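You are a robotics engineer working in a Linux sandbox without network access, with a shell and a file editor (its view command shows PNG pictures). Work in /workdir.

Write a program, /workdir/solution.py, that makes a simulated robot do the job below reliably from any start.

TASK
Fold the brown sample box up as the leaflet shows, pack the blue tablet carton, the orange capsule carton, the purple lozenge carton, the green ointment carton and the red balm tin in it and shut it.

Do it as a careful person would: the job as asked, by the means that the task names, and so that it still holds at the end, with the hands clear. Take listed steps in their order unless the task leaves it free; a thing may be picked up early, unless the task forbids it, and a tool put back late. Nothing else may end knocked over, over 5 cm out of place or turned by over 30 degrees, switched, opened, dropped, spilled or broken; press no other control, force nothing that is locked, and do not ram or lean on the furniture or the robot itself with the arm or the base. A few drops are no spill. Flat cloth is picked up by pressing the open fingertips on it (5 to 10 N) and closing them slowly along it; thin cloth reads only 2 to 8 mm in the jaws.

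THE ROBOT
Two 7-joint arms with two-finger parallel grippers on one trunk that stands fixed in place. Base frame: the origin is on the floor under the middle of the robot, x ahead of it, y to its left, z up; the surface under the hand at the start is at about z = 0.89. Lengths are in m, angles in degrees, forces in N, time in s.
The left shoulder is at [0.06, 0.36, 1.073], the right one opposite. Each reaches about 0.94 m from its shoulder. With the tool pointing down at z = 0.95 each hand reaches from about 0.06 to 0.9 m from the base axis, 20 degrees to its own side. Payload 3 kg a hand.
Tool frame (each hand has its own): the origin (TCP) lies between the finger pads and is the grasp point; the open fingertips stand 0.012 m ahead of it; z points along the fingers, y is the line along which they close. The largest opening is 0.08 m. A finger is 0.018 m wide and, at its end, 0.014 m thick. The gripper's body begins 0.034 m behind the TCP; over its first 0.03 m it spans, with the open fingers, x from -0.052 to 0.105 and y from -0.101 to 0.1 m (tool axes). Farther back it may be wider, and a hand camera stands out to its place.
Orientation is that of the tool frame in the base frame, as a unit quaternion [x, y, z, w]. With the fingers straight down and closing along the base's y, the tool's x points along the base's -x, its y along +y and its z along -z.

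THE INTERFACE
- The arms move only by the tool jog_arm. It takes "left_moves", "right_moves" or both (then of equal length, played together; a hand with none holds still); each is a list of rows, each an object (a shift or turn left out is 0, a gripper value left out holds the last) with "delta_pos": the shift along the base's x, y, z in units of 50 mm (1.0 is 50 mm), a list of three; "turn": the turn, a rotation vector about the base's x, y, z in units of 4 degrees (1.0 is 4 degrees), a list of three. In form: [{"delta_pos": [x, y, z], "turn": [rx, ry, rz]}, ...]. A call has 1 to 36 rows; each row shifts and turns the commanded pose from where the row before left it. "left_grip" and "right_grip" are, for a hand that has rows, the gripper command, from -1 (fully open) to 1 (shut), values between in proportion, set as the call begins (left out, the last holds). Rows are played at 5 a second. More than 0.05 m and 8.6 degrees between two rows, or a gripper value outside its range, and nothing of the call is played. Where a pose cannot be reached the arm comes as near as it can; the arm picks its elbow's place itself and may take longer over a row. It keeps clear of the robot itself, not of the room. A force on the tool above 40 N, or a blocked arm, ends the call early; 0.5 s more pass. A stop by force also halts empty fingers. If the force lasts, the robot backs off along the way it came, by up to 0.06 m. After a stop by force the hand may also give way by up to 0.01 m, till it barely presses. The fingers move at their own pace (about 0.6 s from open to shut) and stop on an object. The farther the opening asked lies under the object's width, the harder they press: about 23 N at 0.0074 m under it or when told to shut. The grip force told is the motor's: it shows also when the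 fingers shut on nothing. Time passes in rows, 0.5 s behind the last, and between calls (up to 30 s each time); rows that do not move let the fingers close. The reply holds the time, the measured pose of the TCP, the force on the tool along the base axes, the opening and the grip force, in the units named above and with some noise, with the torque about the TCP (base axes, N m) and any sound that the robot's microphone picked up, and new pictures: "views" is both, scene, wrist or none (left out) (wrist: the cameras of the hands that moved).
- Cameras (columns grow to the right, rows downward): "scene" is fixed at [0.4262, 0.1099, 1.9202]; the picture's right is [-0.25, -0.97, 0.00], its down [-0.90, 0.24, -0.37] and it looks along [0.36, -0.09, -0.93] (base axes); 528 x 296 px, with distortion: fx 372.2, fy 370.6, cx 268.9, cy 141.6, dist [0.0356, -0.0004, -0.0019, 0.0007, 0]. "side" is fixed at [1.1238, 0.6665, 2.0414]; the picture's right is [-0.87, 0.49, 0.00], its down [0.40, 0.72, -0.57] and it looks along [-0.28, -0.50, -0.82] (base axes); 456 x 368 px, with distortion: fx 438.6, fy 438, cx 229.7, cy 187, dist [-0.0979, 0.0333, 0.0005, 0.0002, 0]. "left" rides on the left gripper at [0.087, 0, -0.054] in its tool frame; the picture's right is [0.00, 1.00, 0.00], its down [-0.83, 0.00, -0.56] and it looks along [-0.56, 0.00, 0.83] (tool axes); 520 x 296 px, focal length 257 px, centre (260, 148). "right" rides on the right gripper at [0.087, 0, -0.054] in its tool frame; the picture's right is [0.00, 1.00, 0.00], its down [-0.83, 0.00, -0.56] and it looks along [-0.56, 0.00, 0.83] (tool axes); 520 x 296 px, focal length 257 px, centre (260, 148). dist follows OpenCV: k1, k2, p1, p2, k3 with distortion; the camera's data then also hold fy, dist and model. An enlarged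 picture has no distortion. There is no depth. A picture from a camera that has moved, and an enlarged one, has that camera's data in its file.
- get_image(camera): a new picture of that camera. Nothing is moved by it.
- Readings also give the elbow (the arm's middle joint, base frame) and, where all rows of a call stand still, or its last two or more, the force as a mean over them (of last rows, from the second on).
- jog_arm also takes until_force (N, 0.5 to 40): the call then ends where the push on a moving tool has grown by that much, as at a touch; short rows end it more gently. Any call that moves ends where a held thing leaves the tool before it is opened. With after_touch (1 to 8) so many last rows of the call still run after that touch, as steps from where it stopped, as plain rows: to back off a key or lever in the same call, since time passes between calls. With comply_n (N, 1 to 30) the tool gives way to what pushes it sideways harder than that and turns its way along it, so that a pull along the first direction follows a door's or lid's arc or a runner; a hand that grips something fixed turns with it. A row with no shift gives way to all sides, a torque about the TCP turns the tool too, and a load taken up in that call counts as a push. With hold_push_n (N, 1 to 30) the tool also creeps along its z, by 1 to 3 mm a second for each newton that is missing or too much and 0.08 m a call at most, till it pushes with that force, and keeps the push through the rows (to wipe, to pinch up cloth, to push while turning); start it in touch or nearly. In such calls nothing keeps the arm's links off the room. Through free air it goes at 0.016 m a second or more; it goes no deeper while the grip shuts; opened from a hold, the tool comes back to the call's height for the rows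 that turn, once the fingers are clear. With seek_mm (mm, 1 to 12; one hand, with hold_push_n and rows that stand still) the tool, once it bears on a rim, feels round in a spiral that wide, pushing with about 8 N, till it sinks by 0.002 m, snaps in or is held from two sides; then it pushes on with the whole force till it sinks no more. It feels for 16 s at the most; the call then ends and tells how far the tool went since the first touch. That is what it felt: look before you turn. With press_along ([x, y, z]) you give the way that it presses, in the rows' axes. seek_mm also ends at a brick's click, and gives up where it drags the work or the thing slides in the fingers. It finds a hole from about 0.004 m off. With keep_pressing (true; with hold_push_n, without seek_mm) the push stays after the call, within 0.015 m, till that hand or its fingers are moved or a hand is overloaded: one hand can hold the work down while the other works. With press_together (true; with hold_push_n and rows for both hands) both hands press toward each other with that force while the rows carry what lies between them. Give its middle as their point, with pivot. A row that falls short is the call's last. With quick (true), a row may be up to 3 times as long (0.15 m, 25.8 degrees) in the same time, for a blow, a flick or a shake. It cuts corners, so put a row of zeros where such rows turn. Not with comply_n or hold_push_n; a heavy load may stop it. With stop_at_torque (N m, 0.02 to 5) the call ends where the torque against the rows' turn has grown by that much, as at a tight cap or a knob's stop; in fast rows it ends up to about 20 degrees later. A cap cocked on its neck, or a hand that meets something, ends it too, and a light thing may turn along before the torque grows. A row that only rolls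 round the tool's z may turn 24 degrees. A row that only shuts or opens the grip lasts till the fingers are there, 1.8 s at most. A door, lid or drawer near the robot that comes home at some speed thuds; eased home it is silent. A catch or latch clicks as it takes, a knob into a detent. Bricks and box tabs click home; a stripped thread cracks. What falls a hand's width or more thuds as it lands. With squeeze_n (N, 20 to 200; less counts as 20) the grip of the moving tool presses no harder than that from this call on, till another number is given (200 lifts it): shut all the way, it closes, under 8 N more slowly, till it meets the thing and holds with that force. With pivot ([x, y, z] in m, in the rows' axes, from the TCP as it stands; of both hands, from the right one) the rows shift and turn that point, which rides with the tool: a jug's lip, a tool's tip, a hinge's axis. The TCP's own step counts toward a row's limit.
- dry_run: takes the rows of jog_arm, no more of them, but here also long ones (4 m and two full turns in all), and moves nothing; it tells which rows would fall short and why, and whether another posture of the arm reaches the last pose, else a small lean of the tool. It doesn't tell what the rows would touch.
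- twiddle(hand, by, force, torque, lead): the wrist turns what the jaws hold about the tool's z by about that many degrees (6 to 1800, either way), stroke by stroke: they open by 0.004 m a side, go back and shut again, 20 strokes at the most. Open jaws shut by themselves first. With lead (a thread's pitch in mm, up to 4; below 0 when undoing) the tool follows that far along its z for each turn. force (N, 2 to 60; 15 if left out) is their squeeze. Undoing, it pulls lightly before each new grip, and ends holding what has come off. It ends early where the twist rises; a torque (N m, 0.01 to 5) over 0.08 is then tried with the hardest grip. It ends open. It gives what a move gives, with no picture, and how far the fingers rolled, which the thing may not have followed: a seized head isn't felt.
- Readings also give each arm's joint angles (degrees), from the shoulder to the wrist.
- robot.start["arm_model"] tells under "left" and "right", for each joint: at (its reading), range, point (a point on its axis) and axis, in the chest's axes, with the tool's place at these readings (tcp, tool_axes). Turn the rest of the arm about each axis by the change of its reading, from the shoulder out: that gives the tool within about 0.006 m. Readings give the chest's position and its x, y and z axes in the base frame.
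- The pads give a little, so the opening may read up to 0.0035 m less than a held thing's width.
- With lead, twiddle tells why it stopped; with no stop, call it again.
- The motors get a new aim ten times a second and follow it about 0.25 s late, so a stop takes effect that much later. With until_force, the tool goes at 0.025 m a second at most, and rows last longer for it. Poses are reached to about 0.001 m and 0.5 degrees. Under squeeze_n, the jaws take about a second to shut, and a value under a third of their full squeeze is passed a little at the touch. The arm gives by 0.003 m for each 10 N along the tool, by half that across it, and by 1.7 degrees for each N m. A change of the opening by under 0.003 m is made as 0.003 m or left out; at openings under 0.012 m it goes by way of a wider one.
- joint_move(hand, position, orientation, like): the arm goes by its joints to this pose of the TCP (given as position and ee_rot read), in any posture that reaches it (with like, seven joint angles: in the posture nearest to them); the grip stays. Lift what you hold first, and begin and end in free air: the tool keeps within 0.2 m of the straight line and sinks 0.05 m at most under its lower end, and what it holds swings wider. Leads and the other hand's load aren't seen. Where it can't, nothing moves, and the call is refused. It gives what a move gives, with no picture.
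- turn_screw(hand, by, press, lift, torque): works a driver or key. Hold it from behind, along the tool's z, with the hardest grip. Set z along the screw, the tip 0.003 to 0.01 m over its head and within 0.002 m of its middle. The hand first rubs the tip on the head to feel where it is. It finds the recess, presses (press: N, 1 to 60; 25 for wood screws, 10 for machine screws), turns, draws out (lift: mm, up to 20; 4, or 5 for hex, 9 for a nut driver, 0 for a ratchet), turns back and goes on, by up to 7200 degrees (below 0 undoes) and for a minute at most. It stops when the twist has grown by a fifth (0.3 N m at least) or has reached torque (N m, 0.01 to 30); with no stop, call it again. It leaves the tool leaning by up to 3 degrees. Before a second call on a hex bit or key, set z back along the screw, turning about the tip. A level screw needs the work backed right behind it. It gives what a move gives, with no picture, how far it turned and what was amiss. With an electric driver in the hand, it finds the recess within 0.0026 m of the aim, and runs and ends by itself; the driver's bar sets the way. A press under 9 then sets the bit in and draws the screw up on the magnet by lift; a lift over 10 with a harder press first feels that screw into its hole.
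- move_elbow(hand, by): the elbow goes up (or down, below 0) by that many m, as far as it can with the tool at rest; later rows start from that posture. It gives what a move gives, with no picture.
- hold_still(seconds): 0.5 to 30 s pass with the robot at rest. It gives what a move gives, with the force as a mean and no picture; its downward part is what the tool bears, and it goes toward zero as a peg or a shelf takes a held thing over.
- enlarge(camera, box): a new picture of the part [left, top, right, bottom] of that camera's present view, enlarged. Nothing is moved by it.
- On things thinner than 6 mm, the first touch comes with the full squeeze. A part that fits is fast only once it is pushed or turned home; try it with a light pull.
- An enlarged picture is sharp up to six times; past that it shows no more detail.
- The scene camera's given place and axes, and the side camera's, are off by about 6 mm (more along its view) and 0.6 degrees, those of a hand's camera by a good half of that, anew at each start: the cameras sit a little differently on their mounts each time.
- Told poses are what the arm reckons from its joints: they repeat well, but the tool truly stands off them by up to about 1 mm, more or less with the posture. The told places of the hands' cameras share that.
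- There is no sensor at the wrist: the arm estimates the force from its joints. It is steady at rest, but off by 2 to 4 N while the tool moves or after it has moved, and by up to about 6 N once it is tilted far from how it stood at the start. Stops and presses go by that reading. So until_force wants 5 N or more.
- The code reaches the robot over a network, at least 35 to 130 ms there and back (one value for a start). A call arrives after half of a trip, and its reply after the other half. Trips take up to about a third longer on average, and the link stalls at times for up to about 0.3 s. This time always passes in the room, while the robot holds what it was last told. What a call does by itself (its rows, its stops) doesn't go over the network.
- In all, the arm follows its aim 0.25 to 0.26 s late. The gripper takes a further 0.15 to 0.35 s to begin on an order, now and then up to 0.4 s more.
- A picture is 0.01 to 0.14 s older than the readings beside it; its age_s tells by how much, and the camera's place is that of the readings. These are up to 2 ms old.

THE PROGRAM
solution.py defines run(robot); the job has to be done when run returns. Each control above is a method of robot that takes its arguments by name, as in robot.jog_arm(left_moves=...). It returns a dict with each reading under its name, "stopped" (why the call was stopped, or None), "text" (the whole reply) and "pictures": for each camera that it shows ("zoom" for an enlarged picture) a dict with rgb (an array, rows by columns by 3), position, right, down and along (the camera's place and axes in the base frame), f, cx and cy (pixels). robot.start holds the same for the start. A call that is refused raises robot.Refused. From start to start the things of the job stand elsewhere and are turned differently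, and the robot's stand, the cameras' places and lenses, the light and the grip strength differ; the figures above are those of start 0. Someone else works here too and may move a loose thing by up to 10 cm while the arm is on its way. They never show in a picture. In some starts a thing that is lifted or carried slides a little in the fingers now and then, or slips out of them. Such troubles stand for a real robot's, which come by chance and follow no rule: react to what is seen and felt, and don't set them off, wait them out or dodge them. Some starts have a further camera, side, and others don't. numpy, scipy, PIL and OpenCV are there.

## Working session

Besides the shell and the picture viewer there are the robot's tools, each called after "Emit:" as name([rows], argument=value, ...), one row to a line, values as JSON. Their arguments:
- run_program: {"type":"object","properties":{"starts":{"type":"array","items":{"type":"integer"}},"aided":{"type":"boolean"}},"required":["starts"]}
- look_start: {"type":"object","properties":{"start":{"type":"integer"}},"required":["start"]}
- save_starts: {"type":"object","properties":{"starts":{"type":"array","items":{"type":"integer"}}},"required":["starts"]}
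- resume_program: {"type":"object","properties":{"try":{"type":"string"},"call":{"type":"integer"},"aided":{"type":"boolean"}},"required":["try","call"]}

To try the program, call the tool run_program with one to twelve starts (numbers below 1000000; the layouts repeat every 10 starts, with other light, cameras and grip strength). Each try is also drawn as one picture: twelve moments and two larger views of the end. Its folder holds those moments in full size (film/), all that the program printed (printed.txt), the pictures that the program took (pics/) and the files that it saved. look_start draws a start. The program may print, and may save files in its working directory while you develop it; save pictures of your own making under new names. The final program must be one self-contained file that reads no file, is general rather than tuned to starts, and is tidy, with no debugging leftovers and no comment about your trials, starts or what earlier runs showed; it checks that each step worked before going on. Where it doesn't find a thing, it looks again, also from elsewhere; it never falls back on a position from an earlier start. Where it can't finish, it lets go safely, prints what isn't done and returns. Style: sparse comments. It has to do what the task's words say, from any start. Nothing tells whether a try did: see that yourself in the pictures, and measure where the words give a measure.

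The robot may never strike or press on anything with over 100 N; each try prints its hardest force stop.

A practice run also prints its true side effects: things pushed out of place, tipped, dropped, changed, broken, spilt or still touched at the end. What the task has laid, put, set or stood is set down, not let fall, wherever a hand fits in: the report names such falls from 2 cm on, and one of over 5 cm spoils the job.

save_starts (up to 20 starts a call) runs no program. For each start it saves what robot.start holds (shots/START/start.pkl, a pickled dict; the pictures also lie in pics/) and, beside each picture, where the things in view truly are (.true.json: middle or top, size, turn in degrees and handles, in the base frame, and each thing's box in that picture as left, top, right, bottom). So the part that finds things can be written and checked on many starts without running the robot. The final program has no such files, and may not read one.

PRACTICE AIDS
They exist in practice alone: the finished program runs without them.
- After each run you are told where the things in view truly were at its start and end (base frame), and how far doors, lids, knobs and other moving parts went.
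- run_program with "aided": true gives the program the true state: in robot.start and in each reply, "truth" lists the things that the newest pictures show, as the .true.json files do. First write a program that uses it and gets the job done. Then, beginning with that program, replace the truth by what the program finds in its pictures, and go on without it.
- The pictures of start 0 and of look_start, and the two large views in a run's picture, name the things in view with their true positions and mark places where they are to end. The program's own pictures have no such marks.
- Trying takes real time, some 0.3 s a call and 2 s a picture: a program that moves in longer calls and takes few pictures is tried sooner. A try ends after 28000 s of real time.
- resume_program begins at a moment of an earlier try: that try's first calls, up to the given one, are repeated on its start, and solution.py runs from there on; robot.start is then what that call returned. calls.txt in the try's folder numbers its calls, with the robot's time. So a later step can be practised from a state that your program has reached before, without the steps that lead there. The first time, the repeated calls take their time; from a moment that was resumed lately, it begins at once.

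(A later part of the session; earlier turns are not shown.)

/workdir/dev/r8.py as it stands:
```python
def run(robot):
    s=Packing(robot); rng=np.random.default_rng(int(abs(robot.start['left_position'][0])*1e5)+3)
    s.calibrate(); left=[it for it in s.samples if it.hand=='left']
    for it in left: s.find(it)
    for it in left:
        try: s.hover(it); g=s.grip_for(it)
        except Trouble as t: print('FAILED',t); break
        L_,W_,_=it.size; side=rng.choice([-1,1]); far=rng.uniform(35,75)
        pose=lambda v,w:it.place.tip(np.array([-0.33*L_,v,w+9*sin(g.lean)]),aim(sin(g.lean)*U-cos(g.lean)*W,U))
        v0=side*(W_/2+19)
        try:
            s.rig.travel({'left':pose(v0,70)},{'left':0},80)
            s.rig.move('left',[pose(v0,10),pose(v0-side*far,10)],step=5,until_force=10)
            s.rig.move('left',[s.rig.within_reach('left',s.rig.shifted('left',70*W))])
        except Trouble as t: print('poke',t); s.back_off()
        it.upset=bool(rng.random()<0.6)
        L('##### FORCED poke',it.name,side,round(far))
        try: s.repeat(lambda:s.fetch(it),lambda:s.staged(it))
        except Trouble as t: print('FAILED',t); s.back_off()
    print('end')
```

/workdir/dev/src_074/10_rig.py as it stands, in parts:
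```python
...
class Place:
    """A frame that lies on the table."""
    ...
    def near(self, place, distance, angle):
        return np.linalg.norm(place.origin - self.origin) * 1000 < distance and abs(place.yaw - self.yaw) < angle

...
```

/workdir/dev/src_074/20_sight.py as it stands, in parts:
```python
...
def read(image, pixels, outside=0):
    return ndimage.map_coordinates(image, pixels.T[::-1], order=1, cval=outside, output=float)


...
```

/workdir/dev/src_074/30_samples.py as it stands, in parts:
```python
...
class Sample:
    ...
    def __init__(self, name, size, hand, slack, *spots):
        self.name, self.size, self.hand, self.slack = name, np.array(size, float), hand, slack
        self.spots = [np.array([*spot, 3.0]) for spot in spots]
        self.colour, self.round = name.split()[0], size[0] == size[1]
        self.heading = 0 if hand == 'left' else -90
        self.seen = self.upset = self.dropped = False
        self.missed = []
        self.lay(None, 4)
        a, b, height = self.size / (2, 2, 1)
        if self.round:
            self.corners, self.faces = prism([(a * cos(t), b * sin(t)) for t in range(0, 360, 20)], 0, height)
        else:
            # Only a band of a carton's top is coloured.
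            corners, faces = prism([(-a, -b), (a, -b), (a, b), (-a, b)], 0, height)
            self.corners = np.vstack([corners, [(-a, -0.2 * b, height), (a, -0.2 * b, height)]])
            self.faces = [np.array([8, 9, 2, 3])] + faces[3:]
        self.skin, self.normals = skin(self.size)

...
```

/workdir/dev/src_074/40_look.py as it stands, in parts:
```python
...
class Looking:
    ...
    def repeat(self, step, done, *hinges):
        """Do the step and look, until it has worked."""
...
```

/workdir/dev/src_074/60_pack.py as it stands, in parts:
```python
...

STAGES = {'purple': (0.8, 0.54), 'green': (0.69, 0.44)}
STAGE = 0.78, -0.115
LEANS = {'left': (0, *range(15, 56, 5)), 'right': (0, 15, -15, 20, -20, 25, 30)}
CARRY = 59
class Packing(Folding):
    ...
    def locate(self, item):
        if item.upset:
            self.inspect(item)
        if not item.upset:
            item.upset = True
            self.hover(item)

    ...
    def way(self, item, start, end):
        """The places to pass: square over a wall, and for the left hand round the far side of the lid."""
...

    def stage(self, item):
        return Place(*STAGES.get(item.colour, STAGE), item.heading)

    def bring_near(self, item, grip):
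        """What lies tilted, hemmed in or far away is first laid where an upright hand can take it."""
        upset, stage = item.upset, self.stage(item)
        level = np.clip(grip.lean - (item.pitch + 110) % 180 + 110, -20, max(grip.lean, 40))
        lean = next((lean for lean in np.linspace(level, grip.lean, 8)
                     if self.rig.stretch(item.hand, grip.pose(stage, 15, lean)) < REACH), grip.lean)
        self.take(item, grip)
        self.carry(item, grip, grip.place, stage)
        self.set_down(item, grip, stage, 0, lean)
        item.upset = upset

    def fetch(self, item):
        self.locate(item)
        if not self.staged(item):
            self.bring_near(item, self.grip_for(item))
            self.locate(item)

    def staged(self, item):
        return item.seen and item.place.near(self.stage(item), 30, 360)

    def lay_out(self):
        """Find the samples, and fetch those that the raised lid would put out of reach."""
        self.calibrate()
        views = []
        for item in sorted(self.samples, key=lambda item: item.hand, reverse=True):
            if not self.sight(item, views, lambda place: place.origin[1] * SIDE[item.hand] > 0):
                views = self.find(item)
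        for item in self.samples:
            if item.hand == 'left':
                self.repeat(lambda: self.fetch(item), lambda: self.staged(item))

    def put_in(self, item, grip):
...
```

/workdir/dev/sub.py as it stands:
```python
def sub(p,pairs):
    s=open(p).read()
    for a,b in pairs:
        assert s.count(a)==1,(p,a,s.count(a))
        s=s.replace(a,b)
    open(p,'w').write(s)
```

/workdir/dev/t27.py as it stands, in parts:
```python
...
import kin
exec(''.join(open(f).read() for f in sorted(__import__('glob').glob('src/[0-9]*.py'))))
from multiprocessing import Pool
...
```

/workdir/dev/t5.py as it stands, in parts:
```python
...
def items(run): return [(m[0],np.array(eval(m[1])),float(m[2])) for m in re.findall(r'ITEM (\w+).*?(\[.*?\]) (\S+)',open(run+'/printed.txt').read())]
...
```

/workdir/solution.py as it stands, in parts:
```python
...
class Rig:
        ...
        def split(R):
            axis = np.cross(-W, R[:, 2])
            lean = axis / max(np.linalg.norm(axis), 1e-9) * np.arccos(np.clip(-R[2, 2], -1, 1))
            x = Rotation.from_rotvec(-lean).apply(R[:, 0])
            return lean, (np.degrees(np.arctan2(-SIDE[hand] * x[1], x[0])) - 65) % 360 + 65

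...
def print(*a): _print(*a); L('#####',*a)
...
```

View /workdir/view/s.png

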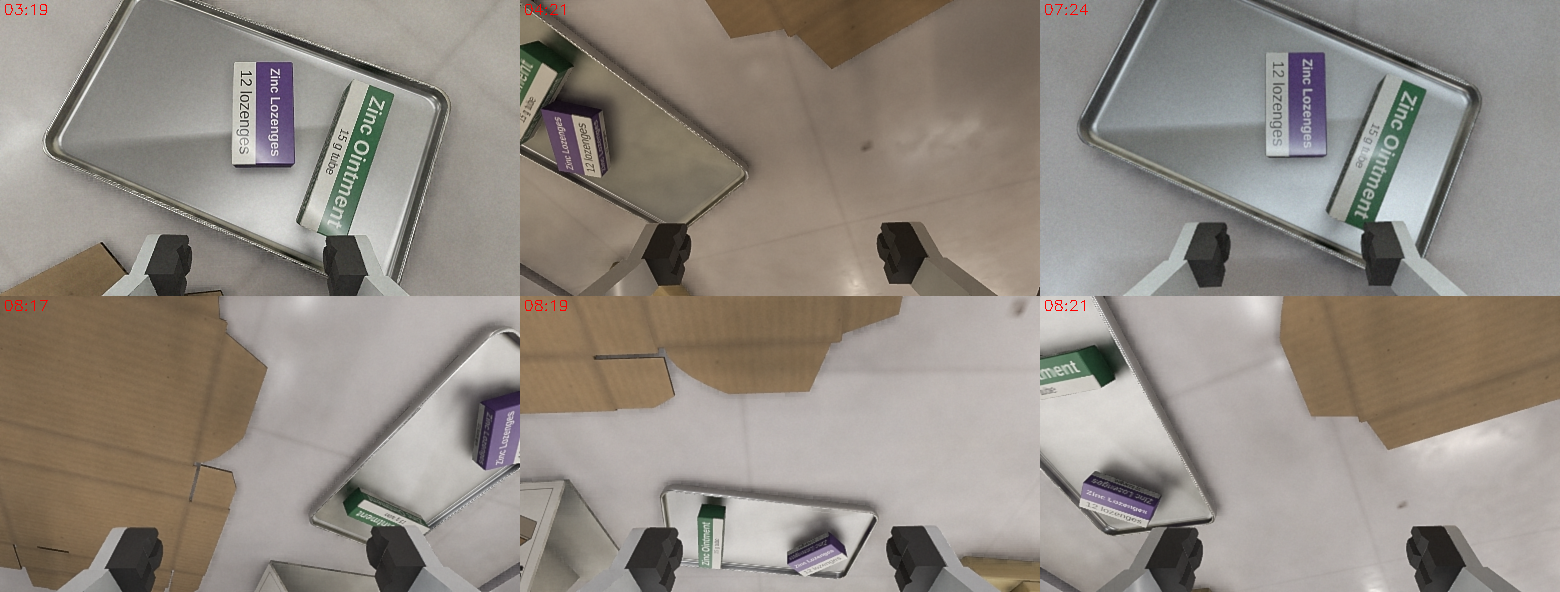

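```bash
cd /workdir; python3 - <<'EOF'
import sys; sys.path.insert(0,'dev')
from sub import sub
sub('src/60_pack.py',[
("""STAGES = {'purple': (0.8, 0.54), 'green': (0.69, 0.44)}
STAGE = 0.78, -0.115
""","""STAGES = Place(0.8, 0.54, 0), Place(0.69, 0.44, 0)
"""),
("""    def stage(self, item):
        return Place(*STAGES.get(item.colour, STAGE), item.heading)

""",""),
("""        upset, stage = item.upset, self.stage(item)
        level = np.clip""","""        upset, stage = item.upset, item.stage
        level = np.clip"""),
("""    def fetch(self, item):
        self.locate(item)
""","""    def fetch(self, items, stage):
        \"\"\"The first of them, unless the hand has missed it and its neighbour may be in the way.\"\"\"
        close = items[0].place.near(items[-1].place, 110, 360)
        item = min(items, key=lambda item: close * len(item.missed))
        item.stage = stage
        self.locate(item)
"""),
("item.place.near(self.stage(item), 30, 360)","item.place.near(item.stage, 30, 360)"),
("""        for item in self.samples:
            if item.hand == 'left':
                self.repeat(lambda: self.fetch(item), lambda: self.staged(item))
""","""        self.fetch_far()

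    def fetch_far(self):
        far = [item for item in self.samples if item.hand == 'left']
        for stage in STAGES:
            self.repeat(lambda: self.fetch(far, stage), lambda: any(map(self.staged, far)))
            far = [item for item in far if not self.staged(item)] or far[-1:]
"""),
("""        upset, stage = item.upset, self.stage(item)
        lowered""","""        upset, stage = item.upset, item.stage
        lowered"""),
])
sub('src/30_samples.py',[("""        self.heading = 0 if hand == 'left' else -90
""","""        self.heading = 0 if hand == 'left' else -90
        self.stage = Place(0.78, -0.115, self.heading)
""")])
EOF
sed -n 100,140p src/60_pack.py; cat dev/m2.py | head -60
```

```text
                 until_force=10 if item.pitch else 5)
        rig.grip(hand, grip.width + 5)
        item.place, item.level, item.dropped = place, level, False
        rig.move(hand, [rig.within_reach(hand, rig.shifted(hand, 45 * W))], step=10)

    def bring_near(self, item, grip):
        """What lies tilted, hemmed in or far away is first laid where an upright hand can take it."""
        upset, stage = item.upset, item.stage
        level = np.clip(grip.lean - (item.pitch + 110) % 180 + 110, -20, max(grip.lean, 40))
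        lean = next((lean for lean in np.linspace(level, grip.lean, 8)
                     if self.rig.stretch(item.hand, grip.pose(stage, 15, lean)) < REACH), grip.lean)
        self.take(item, grip)
        self.carry(item, grip, grip.place, stage)
        self.set_down(item, grip, stage, 0, lean)
        item.upset = upset

    def fetch(self, items, stage):
        """The first of them, unless the hand has missed it and its neighbour may be in the way."""
        close = items[0].place.near(items[-1].place, 110, 360)
        item = min(items, key=lambda item: close * len(item.missed))
        item.stage = stage
        self.locate(item)
        if not self.staged(item):
            self.bring_near(item, self.grip_for(item))
            self.locate(item)

    def staged(self, item):
        return item.seen and item.place.near(item.stage, 30, 360)

    def lay_out(self):
        """Find the samples, and fetch those that the raised lid would put out of reach."""
        self.calibrate()
        views = []
        for item in sorted(self.samples, key=lambda item: item.hand, reverse=True):
            if not self.sight(item, views, lambda place: place.origin[1] * SIDE[item.hand] > 0):
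                views = self.find(item)
        self.fetch_far()

    def fetch_far(self):
        far = [item for item in self.samples if item.hand == 'left']
        for stage in STAGES:
import sys,os; os.chdir('/tmp'); sys.path.insert(0,'/workdir/dev')
from mock import Mock
import numpy as np
src=''.join(open('/workdir/src/'+f).read() for f in sorted(os.listdir('/workdir/src')) if f[0].isdigit())
G={}; exec(compile(src,'sol','exec'),G); globals().update({k:v for k,v in G.items() if not k.startswith('__')})
class M(Mock):
    def get_image(s,camera): return {'pictures':s.start['pictures']}
    def joint_move(s,**k): return dict(s.st)
r=M()
L=G['Looking']
def look(s,*h):
    s.survey(0*U)
    print('look',r.st['clock'].__round__(),{k:round(v) for k,v in s.box.angles.items() if v})
L.look=look;  L.calibrate=lambda s:look(s); L.confirm=lambda s,*h:None
P={'blue':(0.7,-.3,-90),'orange':(.75,-.3,-80),'red':(.87,-.32,-180),'purple':(.95,.2,10),'green':(.95,.3,0)}
def sight(s,it,views,where=None):
    it.place=it.place or Place(*P[it.colour]); it.seen=True; it.upset=False; return True
L.sight=sight
F=G['Folding']; F.pinch=lambda s,h,t:s.rig.grip(h,t)
og=G['Rig'].grip
def grip(s,h,gap,force=200):
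    f=sys._getframe(1)
    if f.f_code.co_name=='take': gap=f.f_locals['grip'].width
    if f.f_code.co_name=='fold_panel': gap=76
    if f.f_code.co_name=='lock_tabs': s.clicks=2
    return og(s,h,gap,force)
G['Rig'].grip=grip
G['Rig'].force=lambda s,h:np.array([0,0,15.*(sys._getframe(1).f_code.co_name=='tuck_lid_in')])
G['run'](r); print(r.st['clock'])
```

```bash
cd /workdir; python3 - <<'EOF'
import sys; sys.path.insert(0,'dev')
from sub import sub
sub('src/60_pack.py',[(" if not self.staged(item)] or far[-1:]"," if not self.staged(item)]")])
s=open('dev/r8.py').read()
s=s.replace("    for it in left:\n        try: s.hover","    for it in left[:1]:\n        try: s.hover").replace("s.repeat(lambda:s.fetch(it),lambda:s.staged(it))","s.fetch_far()").replace("side=rng.choice([-1,1])","side=rng.choice([-1,1])*0+1")
open('dev/r9.py','w').write(s)
EOF
python3 dev/m2.py | tail -3; dev/b.sh r9.py; cat dev/r9.py
```

```text
look 1142 {'front': 90, 'top': 90, 'inner': 90, 'back': 88, 'lid': 92, 'flap': 88, 'near side': 84, 'near wing': 90, 'near front ear': 85, 'near back ear': 85, 'far side': 84, 'far wing': 90, 'far front ear': 85, 'far back ear': 85}
The box is folded, packed and shut.
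1142.4000000000005
def run(robot):
    s=Packing(robot); rng=np.random.default_rng(int(abs(robot.start['left_position'][0])*1e5)+3)
    s.calibrate(); left=[it for it in s.samples if it.hand=='left']
    for it in left: s.find(it)
    for it in left[:1]:
        try: s.hover(it); g=s.grip_for(it)
        except Trouble as t: print('FAILED',t); break
        L_,W_,_=it.size; side=rng.choice([-1,1])*0+1; far=rng.uniform(35,75)
        pose=lambda v,w:it.place.tip(np.array([-0.33*L_,v,w+9*sin(g.lean)]),aim(sin(g.lean)*U-cos(g.lean)*W,U))
        v0=side*(W_/2+19)
        try:
            s.rig.travel({'left':pose(v0,70)},{'left':0},80)
            s.rig.move('left',[pose(v0,10),pose(v0-side*far,10)],step=5,until_force=10)
            s.rig.move('left',[s.rig.within_reach('left',s.rig.shifted('left',70*W))])
        except Trouble as t: print('poke',t); s.back_off()
        it.upset=bool(rng.random()<0.6)
        L('##### FORCED poke',it.name,side,round(far))
        try: s.fetch_far()
        except Trouble as t: print('FAILED',t); s.back_off()
    print('end')
```

Emit:
run_program(starts=[203,204,207,209,201], aided=true)

```text
start 203: the program ran to its end; ended at 169 s after 75 calls; force stops 0; side effects: none; picture: runs/075_start203/film.png
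truly, at the start (base frame, m): brown sample box middle [0.645, -0.008, 0.891], turned -19.0 degrees; blue tablet carton middle [0.614, -0.298, 0.903], turned -106.0 degrees; brown sample box inside top [0.646, -0.006, 0.893], turned -19.0 degrees; orange capsule carton middle [0.686, -0.318, 0.903], turned -106.0 degrees; purple lozenge carton middle [0.925, 0.254, 0.903], turned -158.0 degrees; green ointment carton middle [0.957, 0.175, 0.904], turned -158.0 degrees; red balm tin middle [0.758, -0.338, 0.903], turned -106.0 degrees; brown sample box left back ear middle [0.563, 0.123, 0.891], turned to 0.0 degrees (shut 90.0, open 0.0); brown sample box left lid wing middle [0.603, 0.211, 0.891], turned to 0.0 degrees (shut 90.0, open 0.0); brown sample box left side middle [0.531, 0.031, 0.891], turned to 0.0 degrees (shut 90.0, open 0.0); brown sample box back wall middle [0.677, 0.085, 0.891], turned to -0.0 degrees (shut 90.0, open 0.0); brown sample box lid middle [0.706, 0.172, 0.891], turned to -0.0 degrees (shut 90.0, open 0.0); steel sample tray middle [0.686, -0.318, 0.896], turned -106.0 degrees; brown sample box lid flap middle [0.735, 0.256, 0.891], turned to 0.0 degrees (shut 90.0, open 0.0); brown sample box left front ear middle [0.499, -0.064, 0.891], turned to -0.0 degrees (shut 90.0, open 0.0); brown sample box inner wall middle [0.597, -0.151, 0.891], turned to -0.0 degrees (shut 90.0, open 0.0)
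truly, at the end (base frame, m): brown sample box middle [0.645, -0.008, 0.891], turned -19.0 degrees; blue tablet carton middle [0.614, -0.298, 0.903], turned -106.0 degrees; brown sample box inside top [0.646, -0.006, 0.893], turned -19.0 degrees; orange capsule carton middle [0.686, -0.318, 0.903], turned -106.0 degrees; purple lozenge carton middle [0.688, 0.439, 0.899], turned -180.0 degrees; green ointment carton middle [0.801, 0.54, 0.9], turned 180.0 degrees; red balm tin middle [0.758, -0.338, 0.903], turned -106.0 degrees; brown sample box lid flap middle [0.735, 0.256, 0.891], turned to 0.0 degrees (shut 90.0, open 0.0); brown sample box inner wall middle [0.597, -0.151, 0.891], turned to -0.0 degrees (shut 90.0, open 0.0); brown sample box wall top middle [0.605, -0.126, 0.891], turned to -0.0 degrees (shut 90.0, open 0.0); brown sample box front wall middle [0.614, -0.1, 0.891], turned to -0.0 degrees (shut 90.0, open 0.0); brown sample box lid middle [0.706, 0.172, 0.891], turned to -0.0 degrees (shut 90.0, open 0.0); brown sample box right front ear middle [0.727, -0.141, 0.891], turned to -0.0 degrees (shut 90.0, open 0.0); brown sample box left front ear middle [0.499, -0.064, 0.891], turned to -0.0 degrees (shut 90.0, open 0.0); steel sample tray middle [0.686, -0.318, 0.896], turned -106.0 degrees; brown sample box left lid wing middle [0.603, 0.211, 0.891], turned to 0.0 degrees (shut 90.0, open 0.0)
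truly, parts that move: brown sample box left back ear turns from 90 (shut) to 0 (open) degrees: 0 at the start, 0 to 0 on the way, 0 at the end; brown sample box left lid wing turns from 90 (shut) to 0 (open) degrees: 0 at the start, 0 to 0 on the way, 0 at the end; brown sample box left side turns from 90 (shut) to 0 (open) degrees: 0 at the start, 0 to 0 on the way, 0 at the end; brown sample box back wall turns from 90 (shut) to 0 (open) degrees: -0 at the start, -0 to -0 on the way, -0 at the end; brown sample box lid turns from 90 (shut) to 0 (open) degrees: -0 at the start, -0 to -0 on the way, -0 at the end; brown sample box lid flap turns from 90 (shut) to 0 (open) degrees: 0 at the start, 0 to 0 on the way, 0 at the end; brown sample box left front ear turns from 90 (shut) to 0 (open) degrees: -0 at the start, -0 to -0 on the way, -0 at the end; brown sample box inner wall turns from 90 (shut) to 0 (open) degrees: -0 at the start, -0 to -0 on the way, -0 at the end
Trying again: the purple lozenge carton is not between the fingers
end

start 204: the program ran to its end; ended at 203 s after 85 calls; force stops 0; side effects: none; picture: runs/075_start204/film.png
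truly, at the start (base frame, m): brown sample box middle [0.714, -0.026, 0.891], turned 11.0 degrees; blue tablet carton middle [0.614, -0.344, 0.903], turned -86.0 degrees; brown sample box inside top [0.714, -0.025, 0.893], turned 11.0 degrees; orange capsule carton middle [0.689, -0.34, 0.903], turned -86.0 degrees; purple lozenge carton middle [0.937, 0.291, 0.903], turned -156.0 degrees; green ointment carton middle [0.971, 0.213, 0.904], turned -156.0 degrees; red balm tin middle [0.764, -0.335, 0.903], turned -86.0 degrees; brown sample box lid flap middle [0.662, 0.247, 0.891], turned to 0.0 degrees (shut 90.0, open 0.0); brown sample box lid middle [0.679, 0.161, 0.891], turned to -0.0 degrees (shut 90.0, open 0.0); brown sample box left lid wing middle [0.57, 0.143, 0.891], turned to 0.0 degrees (shut 90.0, open 0.0); brown sample box back wall middle [0.696, 0.07, 0.891], turned to -0.0 degrees (shut 90.0, open 0.0); brown sample box left front ear middle [0.614, -0.147, 0.891], turned to -0.0 degrees (shut 90.0, open 0.0); steel sample tray middle [0.689, -0.34, 0.896], turned -86.0 degrees; brown sample box right lid wing middle [0.786, 0.184, 0.891], turned to 0.0 degrees (shut 90.0, open 0.0); brown sample box left back ear middle [0.578, 0.047, 0.891], turned to 0.0 degrees (shut 90.0, open 0.0); brown sample box right back ear middle [0.814, 0.091, 0.891], turned to 0.0 degrees (shut 90.0, open 0.0)
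truly, at the end (base frame, m): brown sample box middle [0.714, -0.026, 0.891], turned 11.0 degrees; blue tablet carton middle [0.614, -0.344, 0.903], turned -86.0 degrees; brown sample box inside top [0.714, -0.025, 0.893], turned 11.0 degrees; orange capsule carton middle [0.689, -0.34, 0.903], turned -86.0 degrees; purple lozenge carton middle [0.693, 0.441, 0.899], turned -90.0 degrees; green ointment carton middle [0.798, 0.54, 0.9], turned -180.0 degrees; brown sample box lid flap middle [0.662, 0.247, 0.891], turned to 0.0 degrees (shut 90.0, open 0.0); brown sample box inner wall middle [0.742, -0.175, 0.891], turned to -0.0 degrees (shut 90.0, open 0.0); brown sample box wall top middle [0.737, -0.149, 0.891], turned to -0.0 degrees (shut 90.0, open 0.0); brown sample box front wall middle [0.732, -0.122, 0.891], turned to -0.0 degrees (shut 90.0, open 0.0); steel sample tray middle [0.689, -0.34, 0.896], turned -86.0 degrees; brown sample box lid middle [0.679, 0.161, 0.891], turned to -0.0 degrees (shut 90.0, open 0.0); brown sample box left front ear middle [0.614, -0.147, 0.891], turned to -0.0 degrees (shut 90.0, open 0.0); brown sample box right front ear middle [0.85, -0.102, 0.891], turned to -0.0 degrees (shut 90.0, open 0.0); brown sample box right lid wing middle [0.786, 0.184, 0.891], turned to 0.0 degrees (shut 90.0, open 0.0); brown sample box left lid wing middle [0.57, 0.143, 0.891], turned to 0.0 degrees (shut 90.0, open 0.0)
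truly, parts that move: brown sample box lid flap turns from 90 (shut) to 0 (open) degrees: 0 at the start, 0 to 0 on the way, 0 at the end; brown sample box lid turns from 90 (shut) to 0 (open) degrees: -0 at the start, -0 to -0 on the way, -0 at the end; brown sample box left lid wing turns from 90 (shut) to 0 (open) degrees: 0 at the start, 0 to 0 on the way, 0 at the end; brown sample box back wall turns from 90 (shut) to 0 (open) degrees: -0 at the start, -0 to -0 on the way, -0 at the end; brown sample box left front ear turns from 90 (shut) to 0 (open) degrees: -0 at the start, -0 to -0 on the way, -0 at the end; brown sample box right lid wing turns from 90 (shut) to 0 (open) degrees: 0 at the start, 0 to 0 on the way, 0 at the end; brown sample box left back ear turns from 90 (shut) to 0 (open) degrees: 0 at the start, 0 to 0 on the way, 0 at the end; brown sample box right back ear turns from 90 (shut) to 0 (open) degrees: 0 at the start, 0 to 0 on the way, 0 at the end
Trying again: the purple lozenge carton is not between the fingers
end

start 207: the program ran to its end; ended at 138 s after 60 calls; force stops 0; side effects: none; picture: runs/075_start207/film.png
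truly, at the start (base frame, m): brown sample box middle [0.67, -0.039, 0.891], turned -13.0 degrees; blue tablet carton middle [0.643, -0.346, 0.903], turned -79.0 degrees; brown sample box inside top [0.671, -0.038, 0.893], turned -13.0 degrees; orange capsule carton middle [0.716, -0.332, 0.903], turned -79.0 degrees; purple lozenge carton middle [0.979, 0.236, 0.903], turned 159.0 degrees; green ointment carton middle [0.948, 0.157, 0.904], turned 159.0 degrees; red balm tin middle [0.79, -0.318, 0.903], turned -79.0 degrees; brown sample box left lid wing middle [0.608, 0.174, 0.891], turned to 0.0 degrees (shut 90.0, open 0.0); brown sample box lid flap middle [0.735, 0.231, 0.891], turned to 0.0 degrees (shut 90.0, open 0.0); brown sample box lid middle [0.714, 0.146, 0.891], turned to -0.0 degrees (shut 90.0, open 0.0); brown sample box left back ear middle [0.576, 0.083, 0.891], turned to 0.0 degrees (shut 90.0, open 0.0); brown sample box back wall middle [0.693, 0.056, 0.891], turned to -0.0 degrees (shut 90.0, open 0.0); brown sample box inner wall middle [0.636, -0.186, 0.891], turned to -0.0 degrees (shut 90.0, open 0.0); steel sample tray middle [0.716, -0.332, 0.896], turned -79.0 degrees; brown sample box right lid wing middle [0.822, 0.123, 0.891], turned to 0.0 degrees (shut 90.0, open 0.0); brown sample box wall top middle [0.642, -0.161, 0.891], turned to -0.0 degrees (shut 90.0, open 0.0)
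truly, at the end (base frame, m): brown sample box middle [0.67, -0.039, 0.891], turned -13.0 degrees; blue tablet carton middle [0.643, -0.346, 0.903], turned -79.0 degrees; brown sample box inside top [0.671, -0.038, 0.893], turned -13.0 degrees; orange capsule carton middle [0.716, -0.332, 0.903], turned -79.0 degrees; purple lozenge carton middle [0.799, 0.54, 0.899], turned -180.0 degrees; green ointment carton middle [0.69, 0.439, 0.9], turned 179.0 degrees; red balm tin middle [0.79, -0.318, 0.903], turned -79.0 degrees; brown sample box lid flap middle [0.735, 0.231, 0.891], turned to 0.0 degrees (shut 90.0, open 0.0); brown sample box inner wall middle [0.636, -0.186, 0.891], turned to -0.0 degrees (shut 90.0, open 0.0); brown sample box wall top middle [0.642, -0.161, 0.891], turned to -0.0 degrees (shut 90.0, open 0.0); brown sample box front wall middle [0.648, -0.135, 0.891], turned to -0.0 degrees (shut 90.0, open 0.0); brown sample box lid middle [0.714, 0.146, 0.891], turned to -0.0 degrees (shut 90.0, open 0.0); steel sample tray middle [0.716, -0.332, 0.896], turned -79.0 degrees; brown sample box left front ear middle [0.531, -0.109, 0.891], turned to -0.0 degrees (shut 90.0, open 0.0); brown sample box right front ear middle [0.764, -0.164, 0.891], turned to -0.0 degrees (shut 90.0, open 0.0); brown sample box left lid wing middle [0.608, 0.174, 0.891], turned to 0.0 degrees (shut 90.0, open 0.0)
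truly, parts that move: brown sample box left lid wing turns from 90 (shut) to 0 (open) degrees: 0 at the start, 0 to 0 on the way, 0 at the end; brown sample box lid flap turns from 90 (shut) to 0 (open) degrees: 0 at the start, 0 to 0 on the way, 0 at the end; brown sample box lid turns from 90 (shut) to 0 (open) degrees: -0 at the start, -0 to -0 on the way, -0 at the end; brown sample box left back ear turns from 90 (shut) to 0 (open) degrees: 0 at the start, 0 to 0 on the way, 0 at the end; brown sample box back wall turns from 90 (shut) to 0 (open) degrees: -0 at the start, -0 to -0 on the way, -0 at the end; brown sample box inner wall turns from 90 (shut) to 0 (open) degrees: -0 at the start, -0 to -0 on the way, -0 at the end; brown sample box right lid wing turns from 90 (shut) to 0 (open) degrees: 0 at the start, 0 to 0 on the way, 0 at the end; brown sample box wall top turns from 90 (shut) to 0 (open) degrees: -0 at the start, -0 to -0 on the way, -0 at the end
end

start 209: the program ran to its end; ended at 207 s after 85 calls; force stops 0; side effects: none; picture: runs/075_start209/film.png
truly, at the start (base frame, m): brown sample box middle [0.676, 0.005, 0.891], turned 7.0 degrees; blue tablet carton middle [0.674, -0.301, 0.903], turned -89.0 degrees; brown sample box inside top [0.676, 0.007, 0.893], turned 7.0 degrees; orange capsule carton middle [0.749, -0.3, 0.903], turned -89.0 degrees; purple lozenge carton middle [0.95, 0.219, 0.903], turned -179.0 degrees; green ointment carton middle [0.951, 0.134, 0.904], turned -179.0 degrees; red balm tin middle [0.824, -0.299, 0.903], turned -89.0 degrees; brown sample box left lid wing middle [0.544, 0.184, 0.891], turned to 0.0 degrees (shut 90.0, open 0.0); brown sample box lid middle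 [0.654, 0.194, 0.891], turned to -0.0 degrees (shut 90.0, open 0.0); brown sample box back wall middle [0.665, 0.102, 0.891], turned to -0.0 degrees (shut 90.0, open 0.0); brown sample box left back ear middle [0.546, 0.087, 0.891], turned to 0.0 degrees (shut 90.0, open 0.0); brown sample box lid flap middle [0.643, 0.282, 0.891], turned to 0.0 degrees (shut 90.0, open 0.0); brown sample box right lid wing middle [0.762, 0.21, 0.891], turned to 0.0 degrees (shut 90.0, open 0.0); brown sample box left side middle [0.557, -0.009, 0.891], turned to 0.0 degrees (shut 90.0, open 0.0); brown sample box right back ear middle [0.784, 0.116, 0.891], turned to 0.0 degrees (shut 90.0, open 0.0); brown sample box right side middle [0.796, 0.02, 0.891], turned to 0.0 degrees (shut 90.0, open 0.0)
truly, at the end (base frame, m): brown sample box middle [0.676, 0.005, 0.891], turned 7.0 degrees; blue tablet carton middle [0.674, -0.301, 0.903], turned -89.0 degrees; brown sample box inside top [0.676, 0.007, 0.893], turned 7.0 degrees; orange capsule carton middle [0.749, -0.3, 0.903], turned -89.0 degrees; purple lozenge carton middle [0.699, 0.441, 0.899], turned -179.0 degrees; green ointment carton middle [0.798, 0.541, 0.9], turned 179.0 degrees; red balm tin middle [0.824, -0.299, 0.903], turned -89.0 degrees; brown sample box lid flap middle [0.643, 0.282, 0.891], turned to 0.0 degrees (shut 90.0, open 0.0); brown sample box inner wall middle [0.694, -0.145, 0.891], turned to -0.0 degrees (shut 90.0, open 0.0); brown sample box wall top middle [0.691, -0.118, 0.891], turned to -0.0 degrees (shut 90.0, open 0.0); brown sample box front wall middle [0.688, -0.092, 0.891], turned to -0.0 degrees (shut 90.0, open 0.0); steel sample tray middle [0.749, -0.3, 0.896], turned -89.0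 degrees; brown sample box lid middle [0.654, 0.194, 0.891], turned to -0.0 degrees (shut 90.0, open 0.0); brown sample box right front ear middle [0.807, -0.08, 0.891], turned to -0.0 degrees (shut 90.0, open 0.0); brown sample box left front ear middle [0.569, -0.108, 0.891], turned to -0.0 degrees (shut 90.0, open 0.0); brown sample box right lid wing middle [0.762, 0.21, 0.891], turned to 0.0 degrees (shut 90.0, open 0.0)
truly, parts that move: brown sample box left lid wing turns from 90 (shut) to 0 (open) degrees: 0 at the start, 0 to 0 on the way, 0 at the end; brown sample box lid turns from 90 (shut) to 0 (open) degrees: -0 at the start, -0 to -0 on the way, -0 at the end; brown sample box back wall turns from 90 (shut) to 0 (open) degrees: -0 at the start, -0 to -0 on the way, -0 at the end; brown sample box left back ear turns from 90 (shut) to 0 (open) degrees: 0 at the start, 0 to 0 on the way, 0 at the end; brown sample box lid flap turns from 90 (shut) to 0 (open) degrees: 0 at the start, 0 to 0 on the way, 0 at the end; brown sample box right lid wing turns from 90 (shut) to 0 (open) degrees: 0 at the start, 0 to 0 on the way, 0 at the end; brown sample box left side turns from 90 (shut) to 0 (open) degrees: 0 at the start, 0 to 0 on the way, 0 at the end; brown sample box right back ear turns from 90 (shut) to 0 (open) degrees: 0 at the start, 0 to 0 on the way, 0 at the end
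Trying again: the purple lozenge carton is not between the fingers
end

start 201: the program ran to its end; ended at 232 s after 97 calls; force stops 0; side effects: none; picture: runs/075_start201/film.png
truly, at the start (base frame, m): brown sample box middle [0.668, 0.012, 0.891], turned 13.0 degrees; blue tablet carton middle [0.707, -0.325, 0.903], turned -88.0 degrees; brown sample box inside top [0.668, 0.013, 0.893], turned 13.0 degrees; orange capsule carton middle [0.782, -0.322, 0.903], turned -88.0 degrees; purple lozenge carton middle [0.915, 0.279, 0.903], turned -165.0 degrees; green ointment carton middle [0.937, 0.197, 0.904], turned -165.0 degrees; red balm tin middle [0.857, -0.319, 0.903], turned -88.0 degrees; brown sample box lid flap middle [0.606, 0.283, 0.891], turned to 0.0 degrees (shut 90.0, open 0.0); brown sample box lid middle [0.626, 0.197, 0.891], turned to -0.0 degrees (shut 90.0, open 0.0); brown sample box left lid wing middle [0.518, 0.175, 0.891], turned to 0.0 degrees (shut 90.0, open 0.0); brown sample box right lid wing middle [0.732, 0.225, 0.891], turned to 0.0 degrees (shut 90.0, open 0.0); brown sample box back wall middle [0.646, 0.107, 0.891], turned to -0.0 degrees (shut 90.0, open 0.0); brown sample box left back ear middle [0.53, 0.079, 0.891], turned to 0.0 degrees (shut 90.0, open 0.0); brown sample box right back ear middle [0.763, 0.133, 0.891], turned to 0.0 degrees (shut 90.0, open 0.0); brown sample box left front ear middle [0.574, -0.113, 0.891], turned to -0.0 degrees (shut 90.0, open 0.0); brown sample box left side middle [0.551, -0.015, 0.891], turned to 0.0 degrees (shut 90.0, open 0.0)
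truly, at the end (base frame, m): brown sample box middle [0.668, 0.012, 0.891], turned 13.0 degrees; blue tablet carton middle [0.707, -0.325, 0.903], turned -88.0 degrees; brown sample box inside top [0.668, 0.013, 0.893], turned 13.0 degrees; orange capsule carton middle [0.782, -0.322, 0.903], turned -88.0 degrees; purple lozenge carton middle [0.69, 0.44, 0.899], turned 180.0 degrees; green ointment carton middle [0.801, 0.541, 0.9], turned -180.0 degrees; red balm tin middle [0.857, -0.319, 0.903], turned -88.0 degrees; brown sample box lid flap middle [0.606, 0.283, 0.891], turned to 0.0 degrees (shut 90.0, open 0.0); brown sample box inner wall middle [0.702, -0.136, 0.891], turned to -0.0 degrees (shut 90.0, open 0.0); brown sample box wall top middle [0.696, -0.11, 0.891], turned to -0.0 degrees (shut 90.0, open 0.0); brown sample box front wall middle [0.69, -0.084, 0.891], turned to -0.0 degrees (shut 90.0, open 0.0); brown sample box lid middle [0.626, 0.197, 0.891], turned to -0.0 degrees (shut 90.0, open 0.0); brown sample box right front ear middle [0.808, -0.059, 0.891], turned to -0.0 degrees (shut 90.0, open 0.0); steel sample tray middle [0.782, -0.322, 0.896], turned -88.0 degrees; brown sample box left front ear middle [0.574, -0.113, 0.891], turned to -0.0 degrees (shut 90.0, open 0.0); brown sample box left lid wing middle [0.518, 0.175, 0.891], turned to 0.0 degrees (shut 90.0, open 0.0)
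truly, parts that move: brown sample box lid flap turns from 90 (shut) to 0 (open) degrees: 0 at the start, 0 to 0 on the way, 0 at the end; brown sample box lid turns from 90 (shut) to 0 (open) degrees: -0 at the start, -0 to -0 on the way, -0 at the end; brown sample box left lid wing turns from 90 (shut) to 0 (open) degrees: 0 at the start, 0 to 0 on the way, 0 at the end; brown sample box right lid wing turns from 90 (shut) to 0 (open) degrees: 0 at the start, 0 to 0 on the way, 0 at the end; brown sample box back wall turns from 90 (shut) to 0 (open) degrees: -0 at the start, -0 to -0 on the way, -0 at the end; brown sample box left back ear turns from 90 (shut) to 0 (open) degrees: 0 at the start, 0 to 0 on the way, 0 at the end; brown sample box right back ear turns from 90 (shut) to 0 (open) degrees: 0 at the start, 0 to 0 on the way, 0 at the end; brown sample box left front ear turns from 90 (shut) to 0 (open) degrees: -0 at the start, -0 to -0 on the way, -0 at the end
Trying again: the purple lozenge carton is not between the fingers
Trying again: stopped in row 3 (left hand): the held thing left the tool; the commanded pose is now the measured one
end
```

```bash
cd /workdir; python3 - <<'EOF'
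import re,glob,ast
s=''.join(open(f).read() for f in sorted(glob.glob('src/[0-9]*.py')))
s=re.sub(r'\n{4,}','\n\n\n',s).rstrip('\n')+'\n'
open('solution.py','w').write(s)
t=ast.parse(s)
names=[n.id for n in ast.walk(t) if isinstance(n,ast.Name) and isinstance(n.ctx,ast.Load)]+[n.attr for n in ast.walk(t) if isinstance(n,ast.Attribute) and isinstance(n.ctx,ast.Load)]
defs=[n.name for n in ast.walk(t) if isinstance(n,(ast.FunctionDef,ast.ClassDef))]+[n.id for n in ast.walk(t) if isinstance(n,ast.Name) and isinstance(n.ctx,ast.Store)]+[n.attr for n in ast.walk(t) if isinstance(n,ast.Attribute) and isinstance(n.ctx,ast.Store)]
print('unused',sorted({d for d in defs if d not in names}))
import builtins
args=[a.arg for n in ast.walk(t) if isinstance(n,ast.arguments) for a in n.args+n.kwonlyargs+[x for x in (n.vararg,n.kwarg) if x]]
imp=[a.asname or a.name for n in ast.walk(t) if isinstance(n,(ast.Import,ast.ImportFrom)) for a in n.names]
print('undefined',sorted({n.id for n in ast.walk(t) if isinstance(n,ast.Name) and isinstance(n.ctx,ast.Load)}-set(defs)-set(args)-set(imp)-set(dir(builtins))-{'trouble'}))
print(len(s.split('\n')),'lines')
EOF
grep -nE "open\(|pickle|truth|print\(|log" solution.py; cp solution.py dev/final_076.py; rm -rf dev/src_076; cp -r src dev/src_076
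```

```text
unused ['_', 'run']
undefined []
1569 lines
244:    mask = cv2.morphologyEx(mask.astype(np.uint8), cv2.MORPH_CLOSE, cv2.getStructuringElement(cv2.MORPH_ELLIPSE, (gap, gap)))
610:            step = np.linalg.norm(ndimage.gaussian_filter1d(np.log(colours + 0.1), 1.6, order=1), axis=0) ** 0.7
898:                print('Trying again:', trouble)
1566:            print(f'Stopped: {trouble}. Not done: ' + ', '.join(name for name, _ in steps[i:]) + '.')
1568:    print('The box is folded, packed and shut.')
```

Emit:
run_program(starts=[120,121,122,123,124,125,126,127,128,129])

```text
start 120: the program ran to its end; ended at 1466 s after 645 calls; force stops 2, the hardest at 40 N; side effects: none; picture: runs/076_start120/film.png
truly, at the start (base frame, m): brown sample box middle [0.694, -0.035, 0.891], turned 12.0 degrees; blue tablet carton middle [0.653, -0.338, 0.903], turned -91.0 degrees; brown sample box inside top [0.693, -0.033, 0.893], turned 12.0 degrees; orange capsule carton middle [0.728, -0.34, 0.903], turned -91.0 degrees; purple lozenge carton middle [0.944, 0.302, 0.903], turned -166.0 degrees; green ointment carton middle [0.965, 0.219, 0.904], turned -166.0 degrees; red balm tin middle [0.803, -0.341, 0.903], turned -91.0 degrees; brown sample box left lid wing middle [0.546, 0.131, 0.891], turned to 0.0 degrees (shut 90.0, open 0.0); brown sample box left back ear middle [0.556, 0.035, 0.891], turned to 0.0 degrees (shut 90.0, open 0.0); brown sample box lid middle [0.654, 0.151, 0.891], turned to -0.0 degrees (shut 90.0, open 0.0); brown sample box lid flap middle [0.635, 0.237, 0.891], turned to 0.0 degrees (shut 90.0, open 0.0); brown sample box back wall middle [0.673, 0.06, 0.891], turned to -0.0 degrees (shut 90.0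, open 0.0); brown sample box left side middle [0.576, -0.06, 0.891], turned to 0.0 degrees (shut 90.0, open 0.0); brown sample box left front ear middle [0.597, -0.158, 0.891], turned to -0.0 degrees (shut 90.0, open 0.0); brown sample box right lid wing middle [0.76, 0.177, 0.891], turned to 0.0 degrees (shut 90.0, open 0.0); steel sample tray middle [0.728, -0.34, 0.896], turned -91.0 degrees
truly, at the end (base frame, m): brown sample box middle [0.62, 0.037, 0.891], turned 0.0 degrees; blue tablet carton middle [0.556, 0.068, 0.902], turned -90.0 degrees; brown sample box inside top [0.62, 0.039, 0.893], turned 0.0 degrees; orange capsule carton middle [0.6, 0.07, 0.902], turned -93.0 degrees; purple lozenge carton middle [0.666, 0.084, 0.902], turned -180.0 degrees; green ointment carton middle [0.591, 0.001, 0.903], turned -180.0 degrees; red balm tin middle [0.665, 0.03, 0.902], turned -92.0 degrees; brown sample box wall top middle [0.62, -0.034, 0.938], turned to 91.5 degrees (shut 90.0, open 0.0); brown sample box front wall middle [0.62, -0.037, 0.915], turned to 89.4 degrees (shut 90.0, open 0.0); brown sample box inner wall middle [0.62, -0.03, 0.915], turned to 87.7 degrees (shut 90.0, open 0.0); brown sample box lid flap middle [0.62, -0.026, 0.918], turned to 86.4 degrees (shut 90.0, open 0.0); brown sample box left front ear middle [0.552, -0.034, 0.915], turned to 89.6 degrees (shut 90.0, open 0.0); brown sample box right front ear middle [0.687, -0.034, 0.915], turned to 89.6 degrees (shut 90.0, open 0.0); brown sample box lid middle [0.62, 0.044, 0.938], turned to 93.2 degrees (shut 90.0, open 0.0); brown sample box left lid wing middle [0.528, 0.042, 0.92], turned to 91.1 degrees (shut 90.0, open 0.0); brown sample box right lid wing middle [0.712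, 0.041, 0.92], turned to 91.2 degrees (shut 90.0, open 0.0)
truly, parts that move: brown sample box left lid wing turns from 90 (shut) to 0 (open) degrees: 0 at the start, 0 to 154.4 on the way, 91.1 at the end; brown sample box left back ear turns from 90 (shut) to 0 (open) degrees: 0 at the start, -7.7 to 143 on the way, 89.4 at the end; brown sample box lid turns from 90 (shut) to 0 (open) degrees: -0 at the start, -0.2 to 93.3 on the way, 93.2 at the end; brown sample box lid flap turns from 90 (shut) to 0 (open) degrees: 0 at the start, 0 to 126.7 on the way, 86.4 at the end; brown sample box back wall turns from 90 (shut) to 0 (open) degrees: -0 at the start, -0.6 to 90.5 on the way, 87.3 at the end; brown sample box left side turns from 90 (shut) to 0 (open) degrees: 0 at the start, 0 to 139.7 on the way, 89.3 at the end; brown sample box left front ear turns from 90 (shut) to 0 (open) degrees: -0 at the start, -7.4 to 143.2 on the way, 89.6 at the end; brown sample box right lid wing turns from 90 (shut) to 0 (open) degrees: 0 at the start, 0 to 154.2 on the way, 91.2 at the end
Trying again: stopped in row 1 (right hand): the force on the tool passed its limit at 40 N (the readings are from after the stop); the commanded pose is now the measured one
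Trying again: stopped in row 1 (right hand): the force on the tool passed its limit at 40 N (the readings are from after the stop); the commanded pose is now the measured one
Trying again: stopped in row 4 (right hand): the held thing left the tool; the commanded pose is now the measured one
Trying again: the green ointment carton is not between the fingers
The box is folded, packed and shut.

start 121: the program ran to its end; ended at 1312 s after 581 calls; force stops 0; side effects: none; picture: runs/076_start121/film.png
truly, at the start (base frame, m): brown sample box middle [0.668, 0.011, 0.891], turned 13.0 degrees; blue tablet carton middle [0.707, -0.325, 0.903], turned -88.0 degrees; brown sample box inside top [0.668, 0.013, 0.893], turned 13.0 degrees; orange capsule carton middle [0.782, -0.322, 0.903], turned -88.0 degrees; purple lozenge carton middle [0.915, 0.278, 0.903], turned -165.0 degrees; green ointment carton middle [0.937, 0.196, 0.904], turned -165.0 degrees; red balm tin middle [0.857, -0.319, 0.903], turned -88.0 degrees; brown sample box left back ear middle [0.53, 0.079, 0.891], turned to 0.0 degrees (shut 90.0, open 0.0); brown sample box left lid wing middle [0.518, 0.175, 0.891], turned to 0.0 degrees (shut 90.0, open 0.0); brown sample box back wall middle [0.646, 0.107, 0.891], turned to -0.0 degrees (shut 90.0, open 0.0); brown sample box lid middle [0.626, 0.197, 0.891], turned to -0.0 degrees (shut 90.0, open 0.0); brown sample box left side middle [0.551, -0.016, 0.891], turned to 0.0 degrees (shut 90.0, open 0.0); brown sample box lid flap middle [0.606, 0.283, 0.891], turned to 0.0 degrees (shut 90.0, open 0.0); brown sample box right lid wing middle [0.732, 0.224, 0.891], turned to 0.0 degrees (shut 90.0, open 0.0);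 brown sample box right back ear middle [0.763, 0.133, 0.891], turned to 0.0 degrees (shut 90.0, open 0.0); brown sample box right side middle [0.785, 0.038, 0.891], turned to 0.0 degrees (shut 90.0, open 0.0)
truly, at the end (base frame, m): brown sample box middle [0.621, 0.039, 0.891], turned -1.0 degrees; blue tablet carton middle [0.558, 0.069, 0.902], turned -90.0 degrees; brown sample box inside top [0.621, 0.04, 0.893], turned -1.0 degrees; orange capsule carton middle [0.602, 0.069, 0.902], turned -91.0 degrees; purple lozenge carton middle [0.664, 0.084, 0.902], turned 179.0 degrees; green ointment carton middle [0.593, 0.0, 0.903], turned 180.0 degrees; red balm tin middle [0.667, 0.033, 0.902], turned -89.0 degrees; brown sample box wall top middle [0.62, -0.032, 0.939], turned to 85.1 degrees (shut 90.0, open 0.0); brown sample box front wall middle [0.62, -0.036, 0.915], turned to 89.4 degrees (shut 90.0, open 0.0); brown sample box lid flap middle [0.621, -0.024, 0.92], turned to 87.6 degrees (shut 90.0, open 0.0); brown sample box inner wall middle [0.621, -0.029, 0.916], turned to 94.0 degrees (shut 90.0, open 0.0); brown sample box left front ear middle [0.553, -0.031, 0.915], turned to 89.6 degrees (shut 90.0, open 0.0); brown sample box right front ear middle [0.688, -0.033, 0.915], turned to 89.6 degrees (shut 90.0, open 0.0); brown sample box lid middle [0.621, 0.046, 0.939], turned to 92.1 degrees (shut 90.0, open 0.0); brown sample box left lid wing middle [0.53, 0.044, 0.921], turned to 91.5 degrees (shut 90.0, open 0.0); brown sample box right lid wing middle [0.713, 0.041, 0.921], turned to 90.3 degrees (shut 90.0, open 0.0)
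truly, parts that move: brown sample box left back ear turns from 90 (shut) to 0 (open) degrees: 0 at the start, -5.9 to 143.5 on the way, 89.4 at the end; brown sample box left lid wing turns from 90 (shut) to 0 (open) degrees: 0 at the start, 0 to 155.1 on the way, 91.5 at the end; brown sample box back wall turns from 90 (shut) to 0 (open) degrees: -0 at the start, -0.6 to 90.5 on the way, 87.7 at the end; brown sample box lid turns from 90 (shut) to 0 (open) degrees: -0 at the start, -0.2 to 92.1 on the way, 92.1 at the end; brown sample box left side turns from 90 (shut) to 0 (open) degrees: 0 at the start, 0 to 138.5 on the way, 89 at the end; brown sample box lid flap turns from 90 (shut) to 0 (open) degrees: 0 at the start, 0 to 119 on the way, 87.6 at the end; brown sample box right lid wing turns from 90 (shut) to 0 (open) degrees: 0 at the start, 0 to 152.8 on the way, 90.3 at the end; brown sample box right back ear turns from 90 (shut) to 0 (open) degrees: 0 at the start, -6.8 to 143.9 on the way, 89.4 at the end
Trying again: stopped in row 10 (left hand): the held thing left the tool; the commanded pose is now the measured one
The box is folded, packed and shut.

start 122: the program ran to its end; ended at 1225 s after 553 calls; force stops 0; side effects: none; picture: runs/076_start122/film.png
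truly, at the start (base frame, m): brown sample box middle [0.689, -0.021, 0.891], turned 12.0 degrees; blue tablet carton middle [0.602, -0.33, 0.903], turned -80.0 degrees; brown sample box inside top [0.689, -0.019, 0.893], turned 12.0 degrees; orange capsule carton middle [0.676, -0.317, 0.903], turned -80.0 degrees; purple lozenge carton middle [0.91, 0.276, 0.903], turned -166.0 degrees; green ointment carton middle [0.931, 0.194, 0.904], turned -166.0 degrees; red balm tin middle [0.749, -0.305, 0.903], turned -80.0 degrees; brown sample box left front ear middle [0.591, -0.142, 0.891], turned to -0.0 degrees (shut 90.0, open 0.0); brown sample box lid flap middle [0.633, 0.252, 0.891], turned to 0.0 degrees (shut 90.0, open 0.0); brown sample box lid middle [0.651, 0.166, 0.891], turned to -0.0 degrees (shut 90.0, open 0.0); brown sample box left lid wing middle [0.543, 0.147, 0.891], turned to 0.0 degrees (shut 90.0, open 0.0); brown sample box left side middle [0.571, -0.045, 0.891], turned to 0.0 degrees (shut 90.0, open 0.0); brown sample box back wall middle [0.67, 0.075, 0.891], turned to -0.0 degrees (shut 90.0, open 0.0); brown sample box left back ear middle [0.552, 0.051, 0.891], turned to 0.0 degrees (shut 90.0, open 0.0); brown sample box right lid wing middle [0.758, 0.191, 0.891], turned to 0.0 degrees (shut 90.0, open 0.0); steel sample tray middle [0.676, -0.317, 0.896], turned -80.0 degrees
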